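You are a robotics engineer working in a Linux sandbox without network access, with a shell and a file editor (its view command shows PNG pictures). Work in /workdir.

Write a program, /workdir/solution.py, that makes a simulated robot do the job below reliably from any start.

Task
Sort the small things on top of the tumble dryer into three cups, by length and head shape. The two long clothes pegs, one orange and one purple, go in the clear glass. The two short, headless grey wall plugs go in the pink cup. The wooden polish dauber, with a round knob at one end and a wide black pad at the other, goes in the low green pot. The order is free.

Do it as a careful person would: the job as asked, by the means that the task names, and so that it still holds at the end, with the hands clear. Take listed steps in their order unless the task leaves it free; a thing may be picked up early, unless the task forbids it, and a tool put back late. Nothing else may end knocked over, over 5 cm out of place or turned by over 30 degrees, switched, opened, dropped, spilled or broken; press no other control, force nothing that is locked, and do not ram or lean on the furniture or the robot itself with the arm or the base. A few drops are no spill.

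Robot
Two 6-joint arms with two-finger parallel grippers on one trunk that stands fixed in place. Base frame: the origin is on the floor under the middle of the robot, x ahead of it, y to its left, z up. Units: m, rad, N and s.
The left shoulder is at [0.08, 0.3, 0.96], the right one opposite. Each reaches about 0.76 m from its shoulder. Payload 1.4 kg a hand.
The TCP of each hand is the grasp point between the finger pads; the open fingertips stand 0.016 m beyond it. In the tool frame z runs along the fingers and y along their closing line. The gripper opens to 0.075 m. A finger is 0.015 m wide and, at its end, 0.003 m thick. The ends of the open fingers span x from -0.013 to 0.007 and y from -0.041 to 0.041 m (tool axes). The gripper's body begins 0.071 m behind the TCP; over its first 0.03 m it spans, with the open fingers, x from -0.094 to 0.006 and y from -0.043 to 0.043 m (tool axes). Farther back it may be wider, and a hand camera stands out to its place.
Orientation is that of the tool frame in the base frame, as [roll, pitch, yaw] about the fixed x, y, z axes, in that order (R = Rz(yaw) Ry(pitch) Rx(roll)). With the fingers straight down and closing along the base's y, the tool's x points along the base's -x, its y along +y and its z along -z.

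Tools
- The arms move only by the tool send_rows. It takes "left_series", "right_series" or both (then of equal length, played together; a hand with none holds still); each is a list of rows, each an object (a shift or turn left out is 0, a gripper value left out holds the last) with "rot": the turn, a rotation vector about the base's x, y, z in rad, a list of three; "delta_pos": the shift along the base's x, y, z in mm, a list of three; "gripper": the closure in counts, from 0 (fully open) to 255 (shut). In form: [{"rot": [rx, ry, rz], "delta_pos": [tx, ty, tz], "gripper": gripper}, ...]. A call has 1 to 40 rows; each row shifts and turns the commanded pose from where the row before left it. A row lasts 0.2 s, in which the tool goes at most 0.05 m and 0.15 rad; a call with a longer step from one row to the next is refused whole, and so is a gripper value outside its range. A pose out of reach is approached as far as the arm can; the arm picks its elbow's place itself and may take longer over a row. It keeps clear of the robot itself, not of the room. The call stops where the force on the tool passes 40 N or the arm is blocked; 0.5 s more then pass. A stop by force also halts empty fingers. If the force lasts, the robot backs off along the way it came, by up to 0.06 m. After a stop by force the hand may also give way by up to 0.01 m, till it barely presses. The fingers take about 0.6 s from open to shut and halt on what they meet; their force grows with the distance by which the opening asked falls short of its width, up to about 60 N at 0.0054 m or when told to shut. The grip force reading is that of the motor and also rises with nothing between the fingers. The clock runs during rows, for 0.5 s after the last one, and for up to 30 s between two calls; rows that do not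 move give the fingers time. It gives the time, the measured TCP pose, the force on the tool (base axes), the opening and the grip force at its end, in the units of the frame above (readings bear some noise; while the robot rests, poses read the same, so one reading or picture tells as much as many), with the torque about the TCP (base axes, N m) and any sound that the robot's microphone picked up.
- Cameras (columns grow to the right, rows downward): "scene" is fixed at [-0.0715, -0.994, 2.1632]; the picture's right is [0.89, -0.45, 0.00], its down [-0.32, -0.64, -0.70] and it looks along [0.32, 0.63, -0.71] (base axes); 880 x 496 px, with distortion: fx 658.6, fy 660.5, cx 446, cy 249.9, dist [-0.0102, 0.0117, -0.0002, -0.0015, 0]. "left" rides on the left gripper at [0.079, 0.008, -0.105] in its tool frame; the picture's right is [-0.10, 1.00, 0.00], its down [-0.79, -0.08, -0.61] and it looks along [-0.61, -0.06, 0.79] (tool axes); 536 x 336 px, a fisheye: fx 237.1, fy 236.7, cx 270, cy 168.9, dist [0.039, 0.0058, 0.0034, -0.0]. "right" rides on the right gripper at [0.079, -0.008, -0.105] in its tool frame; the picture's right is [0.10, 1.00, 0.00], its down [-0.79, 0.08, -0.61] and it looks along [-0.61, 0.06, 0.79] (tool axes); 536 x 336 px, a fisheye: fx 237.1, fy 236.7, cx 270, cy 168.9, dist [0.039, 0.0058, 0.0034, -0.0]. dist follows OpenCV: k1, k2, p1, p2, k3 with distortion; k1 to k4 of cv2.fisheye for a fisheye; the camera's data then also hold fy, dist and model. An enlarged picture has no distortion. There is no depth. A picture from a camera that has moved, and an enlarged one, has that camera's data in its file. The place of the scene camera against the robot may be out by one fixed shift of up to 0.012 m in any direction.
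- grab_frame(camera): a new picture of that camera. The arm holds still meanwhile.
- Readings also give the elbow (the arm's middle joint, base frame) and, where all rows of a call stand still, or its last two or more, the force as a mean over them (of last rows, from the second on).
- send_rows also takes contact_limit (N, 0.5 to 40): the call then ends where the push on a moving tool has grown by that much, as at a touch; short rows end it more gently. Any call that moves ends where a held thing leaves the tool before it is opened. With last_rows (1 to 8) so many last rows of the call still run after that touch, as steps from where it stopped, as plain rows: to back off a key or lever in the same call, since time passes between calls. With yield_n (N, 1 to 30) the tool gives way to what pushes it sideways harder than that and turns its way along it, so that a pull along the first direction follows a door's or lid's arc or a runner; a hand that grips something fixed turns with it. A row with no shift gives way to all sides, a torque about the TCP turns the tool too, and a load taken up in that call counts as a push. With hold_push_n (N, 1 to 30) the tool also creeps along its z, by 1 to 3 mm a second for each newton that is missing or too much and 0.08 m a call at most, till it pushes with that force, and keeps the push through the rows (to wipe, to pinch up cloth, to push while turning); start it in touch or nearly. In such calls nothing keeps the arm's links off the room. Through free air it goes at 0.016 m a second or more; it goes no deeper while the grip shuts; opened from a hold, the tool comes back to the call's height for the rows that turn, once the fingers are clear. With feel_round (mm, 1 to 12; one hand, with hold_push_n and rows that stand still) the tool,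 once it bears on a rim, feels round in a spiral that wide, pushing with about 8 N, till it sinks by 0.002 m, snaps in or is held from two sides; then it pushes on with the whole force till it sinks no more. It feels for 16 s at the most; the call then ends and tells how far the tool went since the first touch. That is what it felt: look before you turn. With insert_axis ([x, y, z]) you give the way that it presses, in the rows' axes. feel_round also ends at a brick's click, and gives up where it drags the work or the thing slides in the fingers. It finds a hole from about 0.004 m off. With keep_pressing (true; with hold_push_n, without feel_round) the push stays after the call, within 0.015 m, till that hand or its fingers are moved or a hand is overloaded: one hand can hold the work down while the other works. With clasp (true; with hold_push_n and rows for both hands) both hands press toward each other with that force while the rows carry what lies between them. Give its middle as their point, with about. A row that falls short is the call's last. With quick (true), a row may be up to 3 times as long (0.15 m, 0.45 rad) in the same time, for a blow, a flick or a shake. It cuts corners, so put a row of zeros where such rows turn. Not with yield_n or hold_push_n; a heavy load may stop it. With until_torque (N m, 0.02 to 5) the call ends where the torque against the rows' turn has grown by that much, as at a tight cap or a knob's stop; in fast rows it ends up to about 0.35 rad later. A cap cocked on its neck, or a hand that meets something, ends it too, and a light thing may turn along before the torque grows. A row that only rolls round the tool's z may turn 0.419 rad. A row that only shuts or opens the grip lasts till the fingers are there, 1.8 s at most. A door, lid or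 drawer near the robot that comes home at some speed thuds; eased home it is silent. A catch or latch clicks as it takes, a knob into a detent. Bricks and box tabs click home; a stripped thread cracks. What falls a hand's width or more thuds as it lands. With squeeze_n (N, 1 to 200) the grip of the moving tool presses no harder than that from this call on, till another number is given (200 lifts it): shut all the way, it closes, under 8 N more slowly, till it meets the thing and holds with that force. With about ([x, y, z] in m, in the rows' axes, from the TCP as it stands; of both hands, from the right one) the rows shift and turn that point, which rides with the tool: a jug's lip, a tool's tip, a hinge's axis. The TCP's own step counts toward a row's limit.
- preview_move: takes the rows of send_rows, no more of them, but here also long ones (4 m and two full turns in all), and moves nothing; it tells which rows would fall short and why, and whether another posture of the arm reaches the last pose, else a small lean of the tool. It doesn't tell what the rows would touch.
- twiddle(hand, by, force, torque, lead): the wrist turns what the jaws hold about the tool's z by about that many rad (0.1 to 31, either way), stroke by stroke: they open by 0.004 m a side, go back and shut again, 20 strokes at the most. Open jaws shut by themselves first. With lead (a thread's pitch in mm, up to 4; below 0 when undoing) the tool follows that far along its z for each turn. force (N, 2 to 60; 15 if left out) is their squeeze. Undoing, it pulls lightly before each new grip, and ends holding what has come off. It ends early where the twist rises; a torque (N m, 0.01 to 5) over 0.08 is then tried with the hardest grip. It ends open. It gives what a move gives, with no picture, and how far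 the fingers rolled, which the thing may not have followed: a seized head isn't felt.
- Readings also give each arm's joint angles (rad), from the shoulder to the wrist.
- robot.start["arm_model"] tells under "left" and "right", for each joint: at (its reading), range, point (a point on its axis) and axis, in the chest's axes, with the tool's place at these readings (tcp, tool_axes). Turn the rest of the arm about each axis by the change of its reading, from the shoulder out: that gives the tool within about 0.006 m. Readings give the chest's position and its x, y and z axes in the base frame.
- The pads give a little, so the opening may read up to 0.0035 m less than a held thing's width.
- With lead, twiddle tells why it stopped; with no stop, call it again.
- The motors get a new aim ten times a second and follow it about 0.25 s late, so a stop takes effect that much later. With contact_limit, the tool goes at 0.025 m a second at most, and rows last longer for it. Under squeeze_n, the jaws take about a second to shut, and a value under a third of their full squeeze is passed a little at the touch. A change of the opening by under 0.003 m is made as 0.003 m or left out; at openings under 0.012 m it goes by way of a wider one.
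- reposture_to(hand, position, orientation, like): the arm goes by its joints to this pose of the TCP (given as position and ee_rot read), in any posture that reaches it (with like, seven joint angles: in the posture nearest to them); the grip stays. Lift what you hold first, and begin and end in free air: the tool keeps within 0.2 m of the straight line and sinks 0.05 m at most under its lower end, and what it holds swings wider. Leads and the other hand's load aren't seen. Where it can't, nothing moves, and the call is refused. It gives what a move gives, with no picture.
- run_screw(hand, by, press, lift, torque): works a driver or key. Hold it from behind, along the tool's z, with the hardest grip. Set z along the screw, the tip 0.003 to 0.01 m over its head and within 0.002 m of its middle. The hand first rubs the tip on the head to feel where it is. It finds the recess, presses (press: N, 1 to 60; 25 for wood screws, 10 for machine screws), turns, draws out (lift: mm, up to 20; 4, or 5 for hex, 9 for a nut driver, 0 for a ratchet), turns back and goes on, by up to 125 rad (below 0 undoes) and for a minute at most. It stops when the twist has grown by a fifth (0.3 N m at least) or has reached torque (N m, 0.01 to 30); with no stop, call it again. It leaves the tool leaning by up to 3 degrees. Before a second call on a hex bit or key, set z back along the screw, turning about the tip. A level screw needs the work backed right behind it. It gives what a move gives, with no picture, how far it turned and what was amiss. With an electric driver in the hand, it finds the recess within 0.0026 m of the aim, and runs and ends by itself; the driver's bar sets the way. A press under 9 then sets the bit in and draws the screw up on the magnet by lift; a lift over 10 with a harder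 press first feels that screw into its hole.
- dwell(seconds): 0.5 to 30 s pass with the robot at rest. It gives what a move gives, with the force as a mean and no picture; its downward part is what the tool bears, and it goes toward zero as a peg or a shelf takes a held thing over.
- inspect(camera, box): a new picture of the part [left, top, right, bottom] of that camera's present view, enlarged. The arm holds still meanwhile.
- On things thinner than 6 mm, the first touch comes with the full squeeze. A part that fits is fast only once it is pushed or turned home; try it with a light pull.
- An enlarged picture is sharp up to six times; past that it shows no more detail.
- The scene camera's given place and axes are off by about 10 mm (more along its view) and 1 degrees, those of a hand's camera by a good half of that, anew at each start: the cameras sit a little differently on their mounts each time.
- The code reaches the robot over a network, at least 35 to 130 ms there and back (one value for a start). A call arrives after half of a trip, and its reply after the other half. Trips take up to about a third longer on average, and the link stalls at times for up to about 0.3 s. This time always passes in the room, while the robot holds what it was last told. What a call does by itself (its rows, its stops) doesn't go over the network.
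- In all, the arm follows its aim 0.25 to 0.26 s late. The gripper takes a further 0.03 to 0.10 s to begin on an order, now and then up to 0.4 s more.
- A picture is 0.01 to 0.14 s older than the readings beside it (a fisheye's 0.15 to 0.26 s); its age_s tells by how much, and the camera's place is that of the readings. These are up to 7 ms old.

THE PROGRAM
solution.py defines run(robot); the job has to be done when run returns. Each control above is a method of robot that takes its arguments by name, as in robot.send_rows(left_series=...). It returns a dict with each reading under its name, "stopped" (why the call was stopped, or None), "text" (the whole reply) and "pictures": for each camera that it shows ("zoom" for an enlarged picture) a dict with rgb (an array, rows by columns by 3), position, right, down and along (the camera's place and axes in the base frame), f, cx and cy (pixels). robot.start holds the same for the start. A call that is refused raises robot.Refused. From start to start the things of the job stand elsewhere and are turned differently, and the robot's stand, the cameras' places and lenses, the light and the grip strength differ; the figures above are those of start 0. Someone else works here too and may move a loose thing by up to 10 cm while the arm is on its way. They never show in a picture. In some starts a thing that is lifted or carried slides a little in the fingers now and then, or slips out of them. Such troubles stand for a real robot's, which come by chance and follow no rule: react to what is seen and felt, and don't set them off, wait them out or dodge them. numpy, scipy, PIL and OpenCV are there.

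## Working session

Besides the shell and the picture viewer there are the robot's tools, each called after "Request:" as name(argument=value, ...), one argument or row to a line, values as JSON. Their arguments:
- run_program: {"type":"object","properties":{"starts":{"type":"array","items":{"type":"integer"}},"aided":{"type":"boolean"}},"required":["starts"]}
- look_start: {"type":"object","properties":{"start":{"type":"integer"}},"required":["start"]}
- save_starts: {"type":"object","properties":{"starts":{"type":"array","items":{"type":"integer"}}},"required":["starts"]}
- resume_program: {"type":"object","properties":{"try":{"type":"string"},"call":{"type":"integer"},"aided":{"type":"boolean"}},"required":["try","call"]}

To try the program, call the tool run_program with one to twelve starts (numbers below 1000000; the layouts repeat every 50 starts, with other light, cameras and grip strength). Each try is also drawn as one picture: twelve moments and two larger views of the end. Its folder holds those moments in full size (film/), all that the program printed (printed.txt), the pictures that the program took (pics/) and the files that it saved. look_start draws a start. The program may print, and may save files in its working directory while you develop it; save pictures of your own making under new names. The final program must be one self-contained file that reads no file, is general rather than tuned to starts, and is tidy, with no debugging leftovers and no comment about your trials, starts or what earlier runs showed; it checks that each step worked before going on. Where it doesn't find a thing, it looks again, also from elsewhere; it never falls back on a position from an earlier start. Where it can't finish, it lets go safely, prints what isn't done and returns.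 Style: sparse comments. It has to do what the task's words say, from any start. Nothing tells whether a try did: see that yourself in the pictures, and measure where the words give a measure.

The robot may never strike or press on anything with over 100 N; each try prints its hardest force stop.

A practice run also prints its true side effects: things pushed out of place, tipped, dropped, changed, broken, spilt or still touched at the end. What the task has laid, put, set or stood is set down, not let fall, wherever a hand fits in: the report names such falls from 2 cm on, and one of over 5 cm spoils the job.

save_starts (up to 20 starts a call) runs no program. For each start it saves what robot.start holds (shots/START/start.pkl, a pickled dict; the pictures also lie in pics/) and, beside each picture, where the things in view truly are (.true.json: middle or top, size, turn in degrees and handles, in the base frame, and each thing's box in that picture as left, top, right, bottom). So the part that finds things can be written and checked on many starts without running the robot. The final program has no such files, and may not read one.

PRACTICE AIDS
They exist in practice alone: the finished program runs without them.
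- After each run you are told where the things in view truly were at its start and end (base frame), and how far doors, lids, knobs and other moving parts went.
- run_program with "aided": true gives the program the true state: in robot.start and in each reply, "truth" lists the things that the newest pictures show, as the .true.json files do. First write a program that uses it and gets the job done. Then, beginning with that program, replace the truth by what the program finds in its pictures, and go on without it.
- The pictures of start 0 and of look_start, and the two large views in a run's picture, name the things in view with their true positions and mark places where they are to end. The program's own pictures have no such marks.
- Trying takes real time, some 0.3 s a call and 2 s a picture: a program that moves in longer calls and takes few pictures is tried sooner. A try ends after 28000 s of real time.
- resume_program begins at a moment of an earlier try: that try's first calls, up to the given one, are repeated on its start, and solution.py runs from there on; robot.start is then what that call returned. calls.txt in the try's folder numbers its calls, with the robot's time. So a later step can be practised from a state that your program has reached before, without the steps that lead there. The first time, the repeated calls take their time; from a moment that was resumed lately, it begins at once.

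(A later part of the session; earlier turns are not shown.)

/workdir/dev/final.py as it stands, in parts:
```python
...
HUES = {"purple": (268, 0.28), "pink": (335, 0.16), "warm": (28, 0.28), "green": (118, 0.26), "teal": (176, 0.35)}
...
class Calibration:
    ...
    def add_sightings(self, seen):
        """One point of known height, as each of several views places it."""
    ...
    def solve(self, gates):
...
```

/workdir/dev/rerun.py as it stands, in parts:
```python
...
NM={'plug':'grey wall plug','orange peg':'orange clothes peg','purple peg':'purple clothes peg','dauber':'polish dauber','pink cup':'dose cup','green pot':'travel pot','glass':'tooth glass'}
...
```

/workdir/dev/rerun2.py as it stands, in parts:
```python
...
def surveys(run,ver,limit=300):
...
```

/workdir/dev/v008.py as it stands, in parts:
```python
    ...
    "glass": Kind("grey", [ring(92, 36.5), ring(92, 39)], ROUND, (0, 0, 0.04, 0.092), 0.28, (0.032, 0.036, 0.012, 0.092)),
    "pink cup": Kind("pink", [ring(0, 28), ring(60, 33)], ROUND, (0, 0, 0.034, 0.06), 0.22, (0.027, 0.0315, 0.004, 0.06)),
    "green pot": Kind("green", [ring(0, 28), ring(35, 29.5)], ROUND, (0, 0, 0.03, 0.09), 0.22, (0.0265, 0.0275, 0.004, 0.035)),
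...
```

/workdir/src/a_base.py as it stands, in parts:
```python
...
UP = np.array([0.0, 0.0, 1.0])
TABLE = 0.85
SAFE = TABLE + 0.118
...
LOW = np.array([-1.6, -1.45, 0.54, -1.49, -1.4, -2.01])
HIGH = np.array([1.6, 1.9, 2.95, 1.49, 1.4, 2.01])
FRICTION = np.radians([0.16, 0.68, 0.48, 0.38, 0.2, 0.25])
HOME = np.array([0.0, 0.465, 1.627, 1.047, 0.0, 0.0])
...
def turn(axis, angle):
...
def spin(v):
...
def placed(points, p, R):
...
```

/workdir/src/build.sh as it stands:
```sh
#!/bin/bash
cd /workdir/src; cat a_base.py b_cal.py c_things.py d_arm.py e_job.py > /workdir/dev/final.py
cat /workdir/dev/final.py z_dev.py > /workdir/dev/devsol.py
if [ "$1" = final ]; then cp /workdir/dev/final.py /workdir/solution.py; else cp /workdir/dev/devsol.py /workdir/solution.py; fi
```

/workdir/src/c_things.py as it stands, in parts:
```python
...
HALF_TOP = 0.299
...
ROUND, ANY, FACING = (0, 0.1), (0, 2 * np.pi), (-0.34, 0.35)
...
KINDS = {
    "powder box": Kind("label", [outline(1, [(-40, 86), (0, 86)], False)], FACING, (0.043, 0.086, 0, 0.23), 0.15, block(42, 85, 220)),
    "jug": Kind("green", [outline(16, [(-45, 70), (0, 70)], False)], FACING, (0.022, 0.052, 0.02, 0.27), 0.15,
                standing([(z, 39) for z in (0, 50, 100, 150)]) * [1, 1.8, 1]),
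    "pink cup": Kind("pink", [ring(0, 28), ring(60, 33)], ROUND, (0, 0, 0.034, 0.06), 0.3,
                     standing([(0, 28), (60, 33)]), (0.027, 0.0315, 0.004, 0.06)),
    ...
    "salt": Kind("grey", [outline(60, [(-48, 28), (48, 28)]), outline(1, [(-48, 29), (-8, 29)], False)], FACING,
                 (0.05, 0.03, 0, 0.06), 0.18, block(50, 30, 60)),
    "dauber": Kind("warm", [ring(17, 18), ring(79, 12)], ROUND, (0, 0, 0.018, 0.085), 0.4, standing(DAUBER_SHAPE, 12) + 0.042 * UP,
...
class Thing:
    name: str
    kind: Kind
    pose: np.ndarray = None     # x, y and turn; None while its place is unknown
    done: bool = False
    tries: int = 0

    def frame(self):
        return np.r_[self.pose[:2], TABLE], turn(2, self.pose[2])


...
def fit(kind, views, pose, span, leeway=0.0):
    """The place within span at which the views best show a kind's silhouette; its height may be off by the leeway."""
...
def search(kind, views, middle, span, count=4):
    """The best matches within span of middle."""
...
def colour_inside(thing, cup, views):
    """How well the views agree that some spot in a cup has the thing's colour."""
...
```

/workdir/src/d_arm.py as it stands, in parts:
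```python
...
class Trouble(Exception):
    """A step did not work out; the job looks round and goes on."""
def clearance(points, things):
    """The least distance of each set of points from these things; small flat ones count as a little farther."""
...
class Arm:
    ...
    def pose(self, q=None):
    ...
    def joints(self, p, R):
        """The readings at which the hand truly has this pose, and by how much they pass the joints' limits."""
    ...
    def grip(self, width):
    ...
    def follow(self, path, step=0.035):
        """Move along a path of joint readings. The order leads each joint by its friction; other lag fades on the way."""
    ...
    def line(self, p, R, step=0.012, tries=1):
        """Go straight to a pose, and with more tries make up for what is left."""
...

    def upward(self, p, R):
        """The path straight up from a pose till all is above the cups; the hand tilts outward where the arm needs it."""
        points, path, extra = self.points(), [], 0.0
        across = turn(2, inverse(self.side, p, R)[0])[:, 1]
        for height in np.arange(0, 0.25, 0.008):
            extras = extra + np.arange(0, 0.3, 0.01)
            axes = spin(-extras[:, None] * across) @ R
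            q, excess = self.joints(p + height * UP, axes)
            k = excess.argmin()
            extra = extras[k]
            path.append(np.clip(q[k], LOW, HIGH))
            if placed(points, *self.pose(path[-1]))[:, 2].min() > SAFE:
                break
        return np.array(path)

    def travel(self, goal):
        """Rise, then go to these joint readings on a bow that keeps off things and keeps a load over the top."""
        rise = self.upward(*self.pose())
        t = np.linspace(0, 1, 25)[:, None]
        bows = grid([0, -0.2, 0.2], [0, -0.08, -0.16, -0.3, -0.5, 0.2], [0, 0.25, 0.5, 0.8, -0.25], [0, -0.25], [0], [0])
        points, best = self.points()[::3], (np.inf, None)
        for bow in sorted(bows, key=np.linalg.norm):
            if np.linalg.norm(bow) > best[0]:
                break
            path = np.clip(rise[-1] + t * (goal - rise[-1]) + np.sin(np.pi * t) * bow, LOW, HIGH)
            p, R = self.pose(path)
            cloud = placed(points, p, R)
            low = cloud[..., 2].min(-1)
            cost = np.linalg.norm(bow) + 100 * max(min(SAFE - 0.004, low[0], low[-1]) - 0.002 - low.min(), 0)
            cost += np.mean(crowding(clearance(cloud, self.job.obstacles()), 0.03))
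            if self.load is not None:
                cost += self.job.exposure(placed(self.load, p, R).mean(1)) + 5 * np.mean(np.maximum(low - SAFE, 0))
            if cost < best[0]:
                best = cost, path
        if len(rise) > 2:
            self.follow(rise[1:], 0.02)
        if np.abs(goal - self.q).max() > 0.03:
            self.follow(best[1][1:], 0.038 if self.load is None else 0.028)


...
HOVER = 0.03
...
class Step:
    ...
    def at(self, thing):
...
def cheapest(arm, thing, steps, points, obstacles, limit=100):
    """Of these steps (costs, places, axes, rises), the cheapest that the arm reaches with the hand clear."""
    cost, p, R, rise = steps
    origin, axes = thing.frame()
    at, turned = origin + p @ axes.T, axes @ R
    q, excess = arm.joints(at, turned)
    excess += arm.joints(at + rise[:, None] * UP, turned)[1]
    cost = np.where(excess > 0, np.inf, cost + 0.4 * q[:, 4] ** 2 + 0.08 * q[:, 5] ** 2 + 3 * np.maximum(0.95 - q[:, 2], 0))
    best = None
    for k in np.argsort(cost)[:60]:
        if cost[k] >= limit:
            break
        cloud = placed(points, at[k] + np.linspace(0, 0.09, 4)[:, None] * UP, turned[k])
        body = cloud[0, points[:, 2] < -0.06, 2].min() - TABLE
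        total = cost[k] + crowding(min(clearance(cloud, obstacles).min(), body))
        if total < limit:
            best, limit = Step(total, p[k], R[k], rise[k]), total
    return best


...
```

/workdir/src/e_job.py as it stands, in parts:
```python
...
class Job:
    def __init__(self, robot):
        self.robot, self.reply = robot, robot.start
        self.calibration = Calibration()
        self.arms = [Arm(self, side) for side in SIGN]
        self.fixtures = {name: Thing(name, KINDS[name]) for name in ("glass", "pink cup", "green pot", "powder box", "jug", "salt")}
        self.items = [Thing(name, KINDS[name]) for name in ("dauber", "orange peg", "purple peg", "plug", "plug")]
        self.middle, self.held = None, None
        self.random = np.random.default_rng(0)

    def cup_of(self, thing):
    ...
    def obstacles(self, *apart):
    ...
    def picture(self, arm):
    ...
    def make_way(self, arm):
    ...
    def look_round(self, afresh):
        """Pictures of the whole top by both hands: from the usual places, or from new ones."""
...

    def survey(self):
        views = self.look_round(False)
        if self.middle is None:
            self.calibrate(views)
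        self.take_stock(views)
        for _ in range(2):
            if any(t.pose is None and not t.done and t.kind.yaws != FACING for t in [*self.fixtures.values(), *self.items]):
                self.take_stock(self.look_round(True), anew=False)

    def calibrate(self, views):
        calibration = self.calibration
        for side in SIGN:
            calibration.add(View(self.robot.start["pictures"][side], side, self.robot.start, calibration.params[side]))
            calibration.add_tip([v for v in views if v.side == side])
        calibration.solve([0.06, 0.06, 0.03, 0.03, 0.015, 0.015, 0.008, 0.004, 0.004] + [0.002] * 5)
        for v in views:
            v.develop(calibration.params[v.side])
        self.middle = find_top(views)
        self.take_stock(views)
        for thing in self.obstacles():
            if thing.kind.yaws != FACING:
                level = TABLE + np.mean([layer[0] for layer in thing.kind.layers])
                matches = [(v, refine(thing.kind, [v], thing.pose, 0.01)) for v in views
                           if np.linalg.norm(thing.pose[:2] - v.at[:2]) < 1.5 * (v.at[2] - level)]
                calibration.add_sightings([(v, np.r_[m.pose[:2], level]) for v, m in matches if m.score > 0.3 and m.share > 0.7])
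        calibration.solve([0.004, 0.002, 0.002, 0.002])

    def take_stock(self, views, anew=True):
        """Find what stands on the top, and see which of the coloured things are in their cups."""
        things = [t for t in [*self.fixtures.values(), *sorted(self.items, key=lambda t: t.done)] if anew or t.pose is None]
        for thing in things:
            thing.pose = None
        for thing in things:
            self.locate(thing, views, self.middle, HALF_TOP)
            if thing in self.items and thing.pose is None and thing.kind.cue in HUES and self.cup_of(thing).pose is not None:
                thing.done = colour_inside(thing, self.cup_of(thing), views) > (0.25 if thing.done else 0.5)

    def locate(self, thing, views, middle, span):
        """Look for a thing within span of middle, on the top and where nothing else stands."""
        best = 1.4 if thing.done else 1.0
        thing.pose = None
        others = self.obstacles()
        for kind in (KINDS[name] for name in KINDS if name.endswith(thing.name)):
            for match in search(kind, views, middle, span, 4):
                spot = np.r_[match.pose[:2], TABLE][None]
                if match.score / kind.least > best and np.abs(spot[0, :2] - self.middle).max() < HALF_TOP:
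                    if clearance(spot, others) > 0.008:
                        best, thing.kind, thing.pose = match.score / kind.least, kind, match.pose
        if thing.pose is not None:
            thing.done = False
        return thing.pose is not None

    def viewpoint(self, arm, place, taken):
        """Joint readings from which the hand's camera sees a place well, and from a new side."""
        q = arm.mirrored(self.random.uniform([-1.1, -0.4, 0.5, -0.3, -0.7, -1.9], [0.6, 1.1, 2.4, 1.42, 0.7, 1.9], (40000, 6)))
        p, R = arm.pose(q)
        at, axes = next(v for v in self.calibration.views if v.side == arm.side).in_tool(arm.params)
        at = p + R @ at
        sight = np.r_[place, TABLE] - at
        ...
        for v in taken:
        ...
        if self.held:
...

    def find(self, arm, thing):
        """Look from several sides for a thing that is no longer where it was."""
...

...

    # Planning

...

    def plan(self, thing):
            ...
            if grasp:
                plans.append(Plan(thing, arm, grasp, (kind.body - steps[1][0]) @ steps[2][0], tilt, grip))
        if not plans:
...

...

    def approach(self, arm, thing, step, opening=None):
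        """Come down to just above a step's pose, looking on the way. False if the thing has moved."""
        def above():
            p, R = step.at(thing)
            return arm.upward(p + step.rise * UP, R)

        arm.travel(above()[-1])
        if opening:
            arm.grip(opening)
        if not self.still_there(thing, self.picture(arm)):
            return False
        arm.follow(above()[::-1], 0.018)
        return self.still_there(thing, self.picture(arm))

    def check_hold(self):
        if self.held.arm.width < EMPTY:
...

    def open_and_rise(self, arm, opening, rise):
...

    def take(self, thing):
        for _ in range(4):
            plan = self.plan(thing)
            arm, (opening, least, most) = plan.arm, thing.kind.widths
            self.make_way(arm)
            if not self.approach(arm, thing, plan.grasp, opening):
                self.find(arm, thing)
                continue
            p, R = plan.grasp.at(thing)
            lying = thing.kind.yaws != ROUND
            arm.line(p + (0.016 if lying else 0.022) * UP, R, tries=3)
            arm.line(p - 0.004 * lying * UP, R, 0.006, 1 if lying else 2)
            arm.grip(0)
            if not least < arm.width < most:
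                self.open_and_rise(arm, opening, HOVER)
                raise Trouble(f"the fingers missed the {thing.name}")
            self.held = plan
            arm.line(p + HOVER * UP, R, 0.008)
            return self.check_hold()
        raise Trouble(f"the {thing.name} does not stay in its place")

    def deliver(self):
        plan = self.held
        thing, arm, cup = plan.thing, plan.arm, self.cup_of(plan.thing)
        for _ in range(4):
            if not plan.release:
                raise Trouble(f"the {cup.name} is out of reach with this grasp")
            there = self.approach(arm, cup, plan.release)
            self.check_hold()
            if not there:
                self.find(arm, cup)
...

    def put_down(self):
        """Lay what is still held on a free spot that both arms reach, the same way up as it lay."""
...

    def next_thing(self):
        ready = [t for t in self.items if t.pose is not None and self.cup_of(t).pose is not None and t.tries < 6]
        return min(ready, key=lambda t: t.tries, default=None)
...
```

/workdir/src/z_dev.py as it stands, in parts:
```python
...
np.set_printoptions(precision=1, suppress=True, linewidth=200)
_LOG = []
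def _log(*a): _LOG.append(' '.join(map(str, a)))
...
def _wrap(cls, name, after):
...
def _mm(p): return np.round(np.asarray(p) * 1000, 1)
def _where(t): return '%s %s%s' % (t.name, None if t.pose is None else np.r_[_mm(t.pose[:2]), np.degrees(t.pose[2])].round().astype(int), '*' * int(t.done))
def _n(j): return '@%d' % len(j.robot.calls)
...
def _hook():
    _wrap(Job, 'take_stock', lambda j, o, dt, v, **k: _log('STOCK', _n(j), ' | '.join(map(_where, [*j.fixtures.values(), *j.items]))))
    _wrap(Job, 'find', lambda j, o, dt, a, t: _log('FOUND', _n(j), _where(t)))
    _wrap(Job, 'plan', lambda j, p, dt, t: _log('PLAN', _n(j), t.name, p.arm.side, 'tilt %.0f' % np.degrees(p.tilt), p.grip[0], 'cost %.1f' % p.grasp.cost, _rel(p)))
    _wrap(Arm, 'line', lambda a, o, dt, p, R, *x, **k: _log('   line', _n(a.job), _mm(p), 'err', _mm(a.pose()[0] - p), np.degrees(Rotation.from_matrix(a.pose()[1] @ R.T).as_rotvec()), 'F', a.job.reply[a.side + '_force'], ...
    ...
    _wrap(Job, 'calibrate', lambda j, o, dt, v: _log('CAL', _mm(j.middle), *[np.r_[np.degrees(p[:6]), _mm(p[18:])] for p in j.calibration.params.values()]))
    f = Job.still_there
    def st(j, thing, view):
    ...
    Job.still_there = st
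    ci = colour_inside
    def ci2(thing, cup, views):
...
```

```bash
cd /workdir/src && python3 - <<'E'
def sub(f,a,b,n=1):
    s=open(f).read(); assert s.count(a)==1,(f,a,s.count(a)); open(f,'w').write(s.replace(a,b))
def between(f,a,b,new):
    s=open(f).read(); i=s.index(a); j=s.index(b,i); open(f,'w').write(s[:i]+new+s[j:])
sub('c_things.py','0.23), 0.15,','0.23), 0.24,')
sub('c_things.py','0.27), 0.15,','0.27), 0.24,')
sub('c_things.py','0.06), 0.18,','0.06), 0.22,')
sub('c_things.py','''    done: bool = False
''','''    seen: bool = False          # in the latest look round
    doubted: np.ndarray = None  # the pose that a close look has failed to confirm
    done: bool = False
''')
between('d_arm.py','    def upward(self','    def travel(self','''    def upward(self, p, R):
        """The path straight up from a pose till all is above the cups; the hand tilts outward to keep the elbow bent."""
        points, path, extra, start = self.points(), [], 0.0, self.joints(p, R)[0]
        lowest = points[(points @ R[2]).argmin()]
        for height in np.arange(0, 0.25, 0.008):
            extras = extra + np.arange(0, 0.2, 0.01)
            axes = spin(-extras[:, None] * turn(2, start[0])[:, 1]) @ R
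            q, excess = self.joints(p + (R - axes) @ lowest + height * UP, axes)
            k = np.argmin(excess + np.maximum(min(start[2] - 0.001, BENT) - q[:, 2], 0))
            extra = extras[k]
            path.append(np.clip(q[k], LOW, HIGH))
            if placed(points, *self.pose(path[-1]))[:, 2].min() > SAFE:
                break
        return np.array(path)

''')
sub('a_base.py','FRICTION =','BENT = 0.78     # with a straighter elbow the arm swings\nFRICTION =')
sub('d_arm.py','''    excess += arm.joints(at + rise[:, None] * UP, turned)[1]
    cost = np.where(excess > 0, np.inf, cost + 0.4 * q[:, 4] ** 2 + 0.08 * q[:, 5] ** 2 + 3 * np.maximum(0.95 - q[:, 2], 0))
''','''    risen, more = arm.joints(at + rise[:, None] * UP, turned)
    elbow = np.minimum(q[:, 2], risen[:, 2])
    cost = cost + 0.4 * q[:, 4] ** 2 + 0.08 * q[:, 5] ** 2 + 3 * np.maximum(0.95 - elbow, 0) + 25 * np.maximum(BENT - elbow, 0)
    cost[excess + more > 0] = np.inf
''')
f='e_job.py'
sub(f,'''for name in ("glass", "pink cup", "green pot", "powder box", "jug", "salt")}''','''for name, kind in KINDS.items() if not kind.grips}''')
sub(f,'{name: Thing(name, KINDS[name]) for name, kind','{name: Thing(name, kind) for name, kind')
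between(f,'    def survey(self)','    def calibrate','''    def survey(self):
        views = self.look_round(False)
        if self.middle is None:
            self.calibrate(views)
        self.take_stock(views)
        for _ in range(2):
            if any(not t.done and not (t.seen and self.cup_of(t).seen) for t in self.items):
                self.take_stock(self.look_round(True), anew=False)

''')
between(f,'                level = TABLE + np.mean','        calibration.solve([0.004','''                level = TABLE + thing.kind.shape[thing.kind.dark:, :, 2].mean()
                matches = [(v, fit(thing.kind, [v], thing.pose, 0.01)) for v in views
                           if np.linalg.norm(thing.pose[:2] - v.at[:2]) < 1.5 * (v.at[2] - level)]
                calibration.add_sightings([(v, np.r_[m.pose[:2], level]) for v, m in matches if m.score > 0.35 and m.share > 0.7])
''')
between(f,'    def take_stock','    def viewpoint','''    def take_stock(self, views, anew=True):
        """Find what stands on the top, and see which of the coloured things are in their cups."""
        things = {t: t.pose for t in [*self.fixtures.values(), *sorted(self.items, key=lambda t: t.done)] if anew or not t.seen}
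        for thing in things:
            thing.pose = None
        for thing, last in things.items():
            self.locate(thing, views)
            if thing.seen:
                thing.done = False
            elif thing not in self.items:
                thing.pose = last
            elif thing.kind.cue in HUES and self.cup_of(thing).pose is not None:
                thing.done = colour_inside(thing, self.cup_of(thing), views) > (0.25 if thing.done else 0.5)

    def locate(self, thing, views):
        """Look for a thing on the top, where nothing else stands."""
        best, others = 1.2 if thing.done else 1.0, self.obstacles()
        for kind in (KINDS[name] for name in KINDS if name.endswith(thing.name)):
            for match in search(kind, views, self.middle, HALF_TOP):
                spot = np.r_[match.pose[:2], TABLE][None]
                if match.score / kind.least > best and np.abs(spot[0, :2] - self.middle).max() < HALF_TOP:
                    if clearance(spot, others) > 0.008:
                        best, thing.kind, thing.pose = match.score / kind.least, kind, match.pose
        thing.seen = thing.pose is not None

''')
sub(f,'[-1.1, -0.4, 0.5, -0.3','[-1.1, -0.4, BENT, -0.3')
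between(f,'    def find(self','    # Planning','''    def check_place(self, arm, thing, shift):
        """How far a close look places a thing from its pose; the given shift if the look cannot tell."""
        match = fit(thing.kind, [self.picture(arm)], thing.pose, 0.014, 0.01)
        if match.share < 0.45:
            return shift
        found, clear = np.r_[(match.pose - thing.pose)[:2], 0], match.score > thing.kind.least + 0.05
        confirmed = thing.doubted is not None and np.linalg.norm((thing.doubted - thing.pose)[:2]) < 0.01
        if not confirmed and not (clear and np.linalg.norm(found) < 0.011):
            thing.doubted = thing.pose
            raise Trouble(f"the {thing.name} is not seen in its place")
        return found if clear else shift

''')
sub(f,'(kind.body - steps','(kind.shape.reshape(-1, 3) - steps')
between(f,'    def approach(self','    def check_hold','''    def approach(self, arm, thing, step, opening=None):
        """Come down to just above a step's pose, looking on the way; gives that pose as the looks correct it."""
        p, R = step.at(thing)
        arm.travel(arm.upward(p + step.rise * UP, R)[-1])
        if opening:
            arm.grip(opening)
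        shift = self.check_place(arm, thing, np.zeros(3))
        arm.follow(arm.upward(p + shift + step.rise * UP, R)[::-1], 0.018)
        shift = self.check_place(arm, thing, shift)
        thing.doubted = None
        return p + shift, R

''')
between(f,'    def take(self','    def put_down','''    def take(self, thing):
        plan = self.plan(thing)
        arm, (opening, least, most), lying = plan.arm, thing.kind.widths, thing.kind.yaws != ROUND
        self.make_way(arm)
        p, R = self.approach(arm, thing, plan.grasp, opening)
        arm.line(p + (0.016 if lying else 0.022) * UP, R, tries=3)
        arm.line(p - 0.004 * lying * UP, R, 0.006, 1 if lying else 2)
        self.held = plan
        arm.grip(0)
        if not least < arm.width < most:
            self.open_and_rise(arm, opening, HOVER)
            raise Trouble(f"the fingers missed the {thing.name}")
        arm.line(p + HOVER * UP, R, 0.008)
        self.check_hold()

    def deliver(self):
        plan = self.held
        thing, arm, cup = plan.thing, plan.arm, self.cup_of(plan.thing)
        if not plan.release:
            raise Trouble(f"the {cup.name} is out of reach with this grasp")
        p, R = self.approach(arm, cup, plan.release)
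        self.check_hold()
        arm.line(p + plan.release.rise * UP, R, tries=3)
        arm.line(p + 0.012 * UP, R, 0.01)
        arm.line(p, R, 0.005, 2)
        self.check_hold()
        thing.done, thing.seen, thing.pose = True, False, None
        self.open_and_rise(arm, plan.grip[2], plan.release.rise)

''')
sub(f,'if t.pose is not None and self.cup_of(t).pose is not None and t.tries < 6','if t.seen and self.cup_of(t).seen and t.tries < 6')
f='z_dev.py'
sub(f,"""    _wrap(Job, 'find', lambda j, o, dt, a, t: _log('FOUND', _n(j), _where(t)))\n""",'')
between(f,'    f = Job.still_there','    ci = colour_inside','''    f0, cp = fit, Job.check_place
    def fit2(kind, views, pose, span, leeway=0.0):
        m = f0(kind, views, pose, span, leeway)
        if leeway: _log('   see', _n(_J[0]), _J[1].name, 'score %.2f share %.2f' % (m.score, m.share), 'shift', _mm((m.pose - pose)[:2]), 'elbow %.2f' % views[0].q[2])
        return m
    def cp2(j, arm, thing, shift):
        _J[:] = j, thing; return cp(j, arm, thing, shift)
    globals()['fit'], Job.check_place = fit2, cp2
''')
sub(f,'_LOG = []','_LOG, _J = [], []')
E
./build.sh; cd ../dev; cat rerun.py; export OMP_NUM_THREADS=1 OPENBLAS_NUM_THREADS=1; (python3 t_plan.py 0 20 > p1.txt & python3 t_plan.py 20 40 > p2.txt; wait); cat p1.txt p2.txt | cut -c1-200
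```

```text
"""Replay a recorded run through the program version that made it; keeps each approach picture with what was believed and true."""
import pickle,sys,importlib,numpy as np,copy
from ev import things
NM={'plug':'grey wall plug','orange peg':'orange clothes peg','purple peg':'purple clothes peg','dauber':'polish dauber','pink cup':'dose cup','green pot':'travel pot','glass':'tooth glass'}
class End(BaseException): pass
class Rep:
    class Refused(Exception): pass
    def __init__(s,run): s.start,s.calls=pickle.load(open(f'/workdir/runs/{run}/calls.pkl','rb')); s.i=0
    def __getattr__(s,n):
        def f(**k):
            if s.i>=len(s.calls) or s.calls[s.i][0]!=n: raise End()
            s.i+=1; return s.calls[s.i-1][2]
        return f
def rerun(run,ver,limit=260):
    M=importlib.import_module(ver); r=Rep(run); r.calls=r.calls[:limit]; j=M.Job(r); out=[]; f=M.Job.still_there; first={}
    def st(j,thing,view):
        arm=[a for a in j.arms if a.side==view.side][0]; T=things(r.calls[r.i-1][2]); p,R=arm.pose()
        d=dict(run=run,i=r.i,name=thing.name,pose=thing.pose.copy(),params=arm.params.copy(),p=p,R=R,q=arm.q,side=arm.side,at=view.at,axes=view.axes,true=[x[0]/1000 for x in T.get(NM[thing.name],[])],held=None,load=arm.load,
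               truth=r.calls[r.i-1][2].get('truth'),stock=first.get(id(thing)),pic=r.calls[r.i-1][2]['pictures'][view.side],reply={k:v for k,v in j.reply.items() if k not in('pictures','truth')})
        if j.held: d.update(held=j.held.thing.name,held_true=[x[0]/1000 for x in T.get(NM[j.held.thing.name],[])],held_at=p+R@(j.held.load.min(0)+j.held.load.max(0))/2,grip=j.held.grip)
        out.append(d); return f(j,thing,view)
    g=M.Job.take_stock
    def ts(j,views,**k):
        g(j,views,**k)
        for t in [*j.fixtures.values(),*j.items]:
            if t.pose is not None: first[id(t)]=t.pose.copy()
    M.Job.still_there=st; M.Job.take_stock=ts
    try: j.work()
    except End: pass
    M.Job.still_there=f; M.Job.take_stock=g
    return out
if __name__=='__main__':
    for run in sys.argv[2:]: pickle.dump(rerun(run,sys.argv[1]),open(f'/workdir/runs/{run}/looks.pkl','wb'))
0 1s dau r  34 1.7>34 0.7 f 0 | ora r  -26 2.1>34 1.1 f 1 | pur rH -26 1.8>34 1.3 f 8 | plu l   9 0.1>34 2.1 f16 | plu l  -9 0.4>24 1.2 f 9
1 1s dau l  34 1.7>34 0.7 f 0 | ora r  -9 1.2>65 3.2 f16 | pur r  -9 1.0>65 2.8 f16 | plu l  -26 1.0>34 1.5 f 6 | plu l  -17 0.3>34 1.2 f 8
2 1s dau r  48 1.8>55 1.0 f 0 | ora r  -9 0.2>48 1.8 f11 | pur r  -9 0.2>48 1.4 f11 | plu l  -26 1.1>41 2.0 f 9 | plu l  -9 0.1>41 1.5 f13
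3 1s dau r  55 2.0>55 0.8 f 0 | ora rH -17 1.7>38 2.0 f12 | pur r  -17 0.9>41 1.1 f 6 | plu l  -17 0.8>52 2.5 f16 | plu l  -0 0.1>52 2.0 f19
4 1s dau l  62 6.7>76 8.6 f 0 | ora r  34 0.7>76 5.1 f38 | pur r  -9 0.5>52 1.6 f11 | plu l  17 1.0>41 2.4 f19 | plu l  17 0.3>41 2.0 f19
5 1s dau r  34 1.7>38 0.8 f 0 | ora r  -9 2.5>48 1.8 f11 | pur rH  9 1.3>62 3.0 f28 | plu l  -0 0.3>31 1.9 f13 | plu l   9 0.1>34 1.7 f16
6 1s dau l  55 2.0>62 1.4 f 0 | ora r  34 0.8>76 5.1 f38 | pur r  -9 0.4>55 1.7 f12 | plu l   9 0.2>34 2.1 f16
7 1s dau l  55 2.0>58 1.0 f 0 | ora r  26 0.6>76 4.3 f33 | pur r  -0 0.6>52 2.0 f16 | plu l  -9 0.3>38 1.7 f11 | plu l   9 0.2>38 1.7 f16
8 1s dau l  48 1.8>52 0.8 f 0 | ora r  -26 2.1>41 1.6 f 2 | pur r  -0 0.9>52 2.0 f16 | plu l   9 0.2>34 2.1 f16 | plu l  -17 0.6>28 1.0 f 6
9 1s dau l  28 1.6>28 0.7 f 0 | ora r   9 0.3>58 3.0 f21 | pur r   9 0.3>58 2.6 f21 | plu l  17 0.3>34 2.4 f18 | plu l  -17 0.4>28 1.0 f 6
10 1s dau l  62 2.1>76 12.2 f 0 | ora r  -9 0.8>62 3.0 f15 | pur r  -0 0.6>62 2.5 f18 | plu l  26 0.6>62 3.8 f33 | plu l  17 0.3>62 3.2 f31
12 1s dau r  55 2.0>55 0.8 f 0 | ora rH -26 1.8>31 1.7 f 7 | pur r   9 0.6>58 2.6 f21 | plu l  -17 0.6>28 1.4 f 6 | plu l  -9 0.9>28 1.2 f 9
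13 1s dau l  62 2.1>65 1.3 f 0 | ora r  -9 0.4>52 1.9 f11 | pur l  -0 0.9>62 2.3 f18 | plu l  -17 1.7>24 1.4 f 6 | plu l  -17 0.3>28 1.0 f 6
14 1s dau l  55 2.0>58 1.0 f 0 | ora r   9 0.2>72 3.4 f24 | pur rH  9 1.3>69 3.5 f30 | plu l  -9 0.3>38 1.7 f11 | plu l  -9 0.3>38 1.3 f11
15 1s dau l  62 2.1>76 6.9 f 0 | ora r  -0 0.7>52 2.4 f16 | pur r  -17 0.6>48 1.3 f 7 | plu l   9 0.3>65 4.2 f31 | plu l  26 0.5>62 3.5 f33
16 1s dau l  41 1.8>45 0.8 f 0 | ora r  17 0.7>65 3.6 f27 | pur r  -0 0.2>52 2.0 f16 | plu l  -17 0.4>31 1.5 f 7 | plu l  -17 0.3>31 1.1 f 7
17 1s dau r  62 2.1>65 1.2 f 0 | ora r  -17 2.1>48 1.7 f 7 | pur rH -17 1.6>45 1.9 f13 | plu l  -17 0.4>31 1.5 f 7 | plu l  -17 0.6>31 1.1 f 7
18 1s dau r  55 2.0>65 1.9 f 0 | ora r  -26 3.4>41 1.6 f 2 | pur rH -9 1.2>45 2.0 f17 | plu l  17 0.5>48 2.6 f21 | plu l  -9 0.3>52 1.9 f17
19 1s dau l  48 1.8>48 0.7 f 0 | ora l   9 0.4>69 3.3 f23 | pur r  -9 1.6>48 1.4 f11 | plu l  -9 0.3>24 1.6 f 9 | plu l  17 0.3>34 1.9 f18
20 1s dau l  48 1.8>48 0.7 f 0 | ora l  -9 1.1>62 2.7 f15 | pur l  -9 0.7>62 2.3 f15 | plu l  -17 0.4>28 1.4 f 6 | plu l  26 0.5>38 2.3 f21
21 1s dau l  62 2.1>65 1.3 f 0 | ora r   9 3.3>58 3.0 f21 | pur r  17 0.4>65 3.2 f27 | plu l  -9 0.1>31 1.6 f10 | plu l  -17 0.6>31 1.1 f 7
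22 1s dau r  62 2.1>69 1.9 f 0 | ora rH -9 2.1>55 2.7 f20 | pur r  -9 0.4>55 1.8 f12 | plu l  43 1.0>55 3.6 f32 | plu l  26 0.4>55 2.8 f31
23 1s dau l  48 1.8>52 0.8 f 0 | ora r  -17 1.1>38 1.3 f 0 | pur l  -9 0.9>62 2.3 f15 | plu l  -9 0.3>45 2.0 f14 | plu l  -9 0.2>45 1.6 f14
24 1s dau r  48 1.8>48 0.7 f 0 | ora r  -17 0.5>45 1.5 f 6 | pur r  -17 0.7>45 1.1 f 6 | plu l  -9 0.2>34 1.7 f10 | plu l   9 0.2>34 1.7 f16
25 1s dau l  48 1.8>48 0.7 f 0 | ora rH -17 2.2>38 2.0 f12 | pur r  -17 0.8>41 1.1 f 6 | plu l   9 0.1>34 2.1 f16 | plu l  26 2.8>38 2.3 f21
26 1s dau l  48 1.8>52 0.8 f 0 | ora r   9 0.8>58 3.0 f21 | pur r  26 0.8>76 3.8 f33 | plu l  -17 0.4>31 1.5 f 7 | plu l  -17 0.3>31 1.1 f 7
27 1s dau l  48 1.8>48 0.7 f 0 | ora r  -0 0.6>55 2.4 f17 | pur r  -17 0.7>55 1.9 f10 | plu l  -0 0.2>45 2.2 f16 | plu l  -9 0.3>45 1.7 f14
28 1s dau l  62 2.1>69 1.5 f 0 | ora r  -17 1.0>38 1.3 f 0 | pur rH -0 1.2>52 2.5 f23 | plu l  -0 0.2>31 1.9 f13 | plu l  17 2.2>34 1.9 f18
29 1s dau r  48 1.8>55 1.0 f 0 | ora r   9 0.5>58 3.0 f21 | pur r  -17 0.4>45 1.2 f 6 | plu l  -9 0.3>38 1.7 f11 | plu l  -9 0.5>38 1.3 f11
30 1s dau r  62 7.1>76 8.0 f 0 | ora r  -9 0.6>62 3.2 f15 | pur r  26 0.5>76 3.8 f33 | plu l  43 1.0>69 12.5 f40 | plu l  43 1.3>69 12.1 f40
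31 1s dau l  62 2.1>72 2.9 f 0 | ora rH 17 1.3>65 4.0 f34 | pur rH 26 1.5>72 4.1 f38 | plu l  -26 0.8>41 1.8 f 9 | plu l  -0 0.1>41 1.6 f15
32 1s dau l  48 1.8>52 0.8 f 0 | ora rH -17 1.7>45 2.2 f13 | pur r  -17 1.1>45 1.2 f 6 | plu l  -9 0.3>31 1.7 f10 | plu l   9 0.2>34 1.7 f16
33 1s dau r  55 2.0>58 1.1 f 0 | ora rH -26 1.9>31 1.7 f 7 | pur rH -26 1.9>31 1.2 f 7 | plu l  17 0.3>55 2.8 f23 | plu l  -17 1.7>55 2.5 f18
34 1s dau r  55 2.0>69 2.4 f 0 | ora r  -17 1.1>38 1.3 f 0 | pur r  -17 0.9>41 1.1 f 6 | plu l  -9 0.3>31 1.6 f10 | plu l  26 0.9>38 2.3 f21
35 1s dau l  34 1.7>38 0.8 f 0 | ora r  -26 1.7>34 1.1 f 1 | pur r  -0 0.8>52 2.0 f16 | plu l   9 0.2>34 2.1 f16 | plu l  -17 0.3>28 1.0 f 6
36 1s dau r  55 2.0>58 1.0 f 0 | ora r   9 0.2>58 3.0 f21 | pur rH -17 1.6>38 1.6 f12 | plu l  -9 0.1>34 1.7 f10 | plu l  -17 0.5>34 1.2 f 8
37 1s dau r  55 2.0>58 1.1 f 0 | ora r  -17 0.5>38 1.3 f 0 | pur l  -9 1.2>62 2.6 f15 | plu l   9 0.2>34 2.1 f16 | plu l  -0 0.1>31 1.5 f13
38 1s dau r  55 2.0>58 1.3 f 0 | ora r  -0 0.7>52 2.4 f16 | pur rH -26 1.8>31 1.3 f 7 | plu l  -9 0.5>38 1.8 f11 | plu l  -17 0.5>38 1.4 f 9
39 1s dau l  55 2.0>55 0.8 f 0 | ora r  -0 1.6>52 2.4 f16 | pur rH -26 1.9>31 1.2 f 7 | plu l  -9 0.4>34 1.7 f10 | plu l  17 0.5>34 1.9 f18
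```

```bash
cd /workdir/dev; cat > t22.py <<'E'
"""First survey of recorded runs replayed with a version: errors of the found places."""
import sys,glob,numpy as np
from rerun2 import surveys,NM
np.set_printoptions(precision=1,suppress=True,linewidth=200)
R={}
for f in sorted(glob.glob(f'/workdir/runs/{sys.argv[2]}_*')):
    run=f.split('/')[-1]; s=surveys(run,sys.argv[1],27)[-1]
    for n,p,d in s['found']:
        if n in NM:
            if p is None: print(run,n,'not found'); continue
            E=[(p[:2]-t[:2]-(.0045*np.array([-np.sin(p[2]),np.cos(p[2])]) if 'peg' in n else 0))*1000 for t in s['true'].get(NM[n],[])]
            if E: R.setdefault(n,[]).append(min(E,key=np.linalg.norm))
        elif p is None: print(run,n,'not found')
for n,E in R.items(): E=np.array(E); print(sys.argv[1],n,len(E),E.mean(0),E.std(0),np.abs(E).max(0))
E
export OMP_NUM_THREADS=1 OPENBLAS_NUM_THREADS=1; time (python3 t22.py final 008 > p1.txt & python3 t22.py v008 008 > p2.txt; wait); cat p1.txt p2.txt
```

```text
final pink cup 10 [0.6 0.9] [1.2 1.1] [2. 2.]
final green pot 10 [0.2 0.3] [1.4 1.5] [2. 3.]
final glass 10 [ 0.5 -0.7] [1.4 1.3] [3. 3.]
final dauber 10 [0.6 0.2] [0.7 1.2] [1. 2.]
final orange peg 10 [-0.2 -0.4] [1.2 1.3] [2.4 2.3]
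final purple peg 10 [-0.6 -1.1] [1.4 1.5] [2.9 4.3]
final plug 20 [-0.8  0.8] [1.1 1.2] [3. 3.]
v008 glass 10 [ 0.5 -0.2] [0.7 1.3] [1. 2.]
v008 pink cup 10 [-0.1  0.9] [1.4 1.2] [2. 2.]
v008 green pot 10 [-0.5  0.4] [2.1 1.4] [4. 3.]
v008 dauber 10 [0.4 0.1] [1.6 1.5] [4. 3.]
v008 orange peg 10 [ 0.1 -0.4] [1. 1.] [1.5 2.2]
v008 purple peg 10 [-0.2 -0.8] [1.2 1.2] [2.  2.3]
v008 plug 20 [ 3.2 -1.4] [16.3  7.9] [74. 35.]
real	2m23.073s
user	3m55.736s
sys	0m6.510s
```

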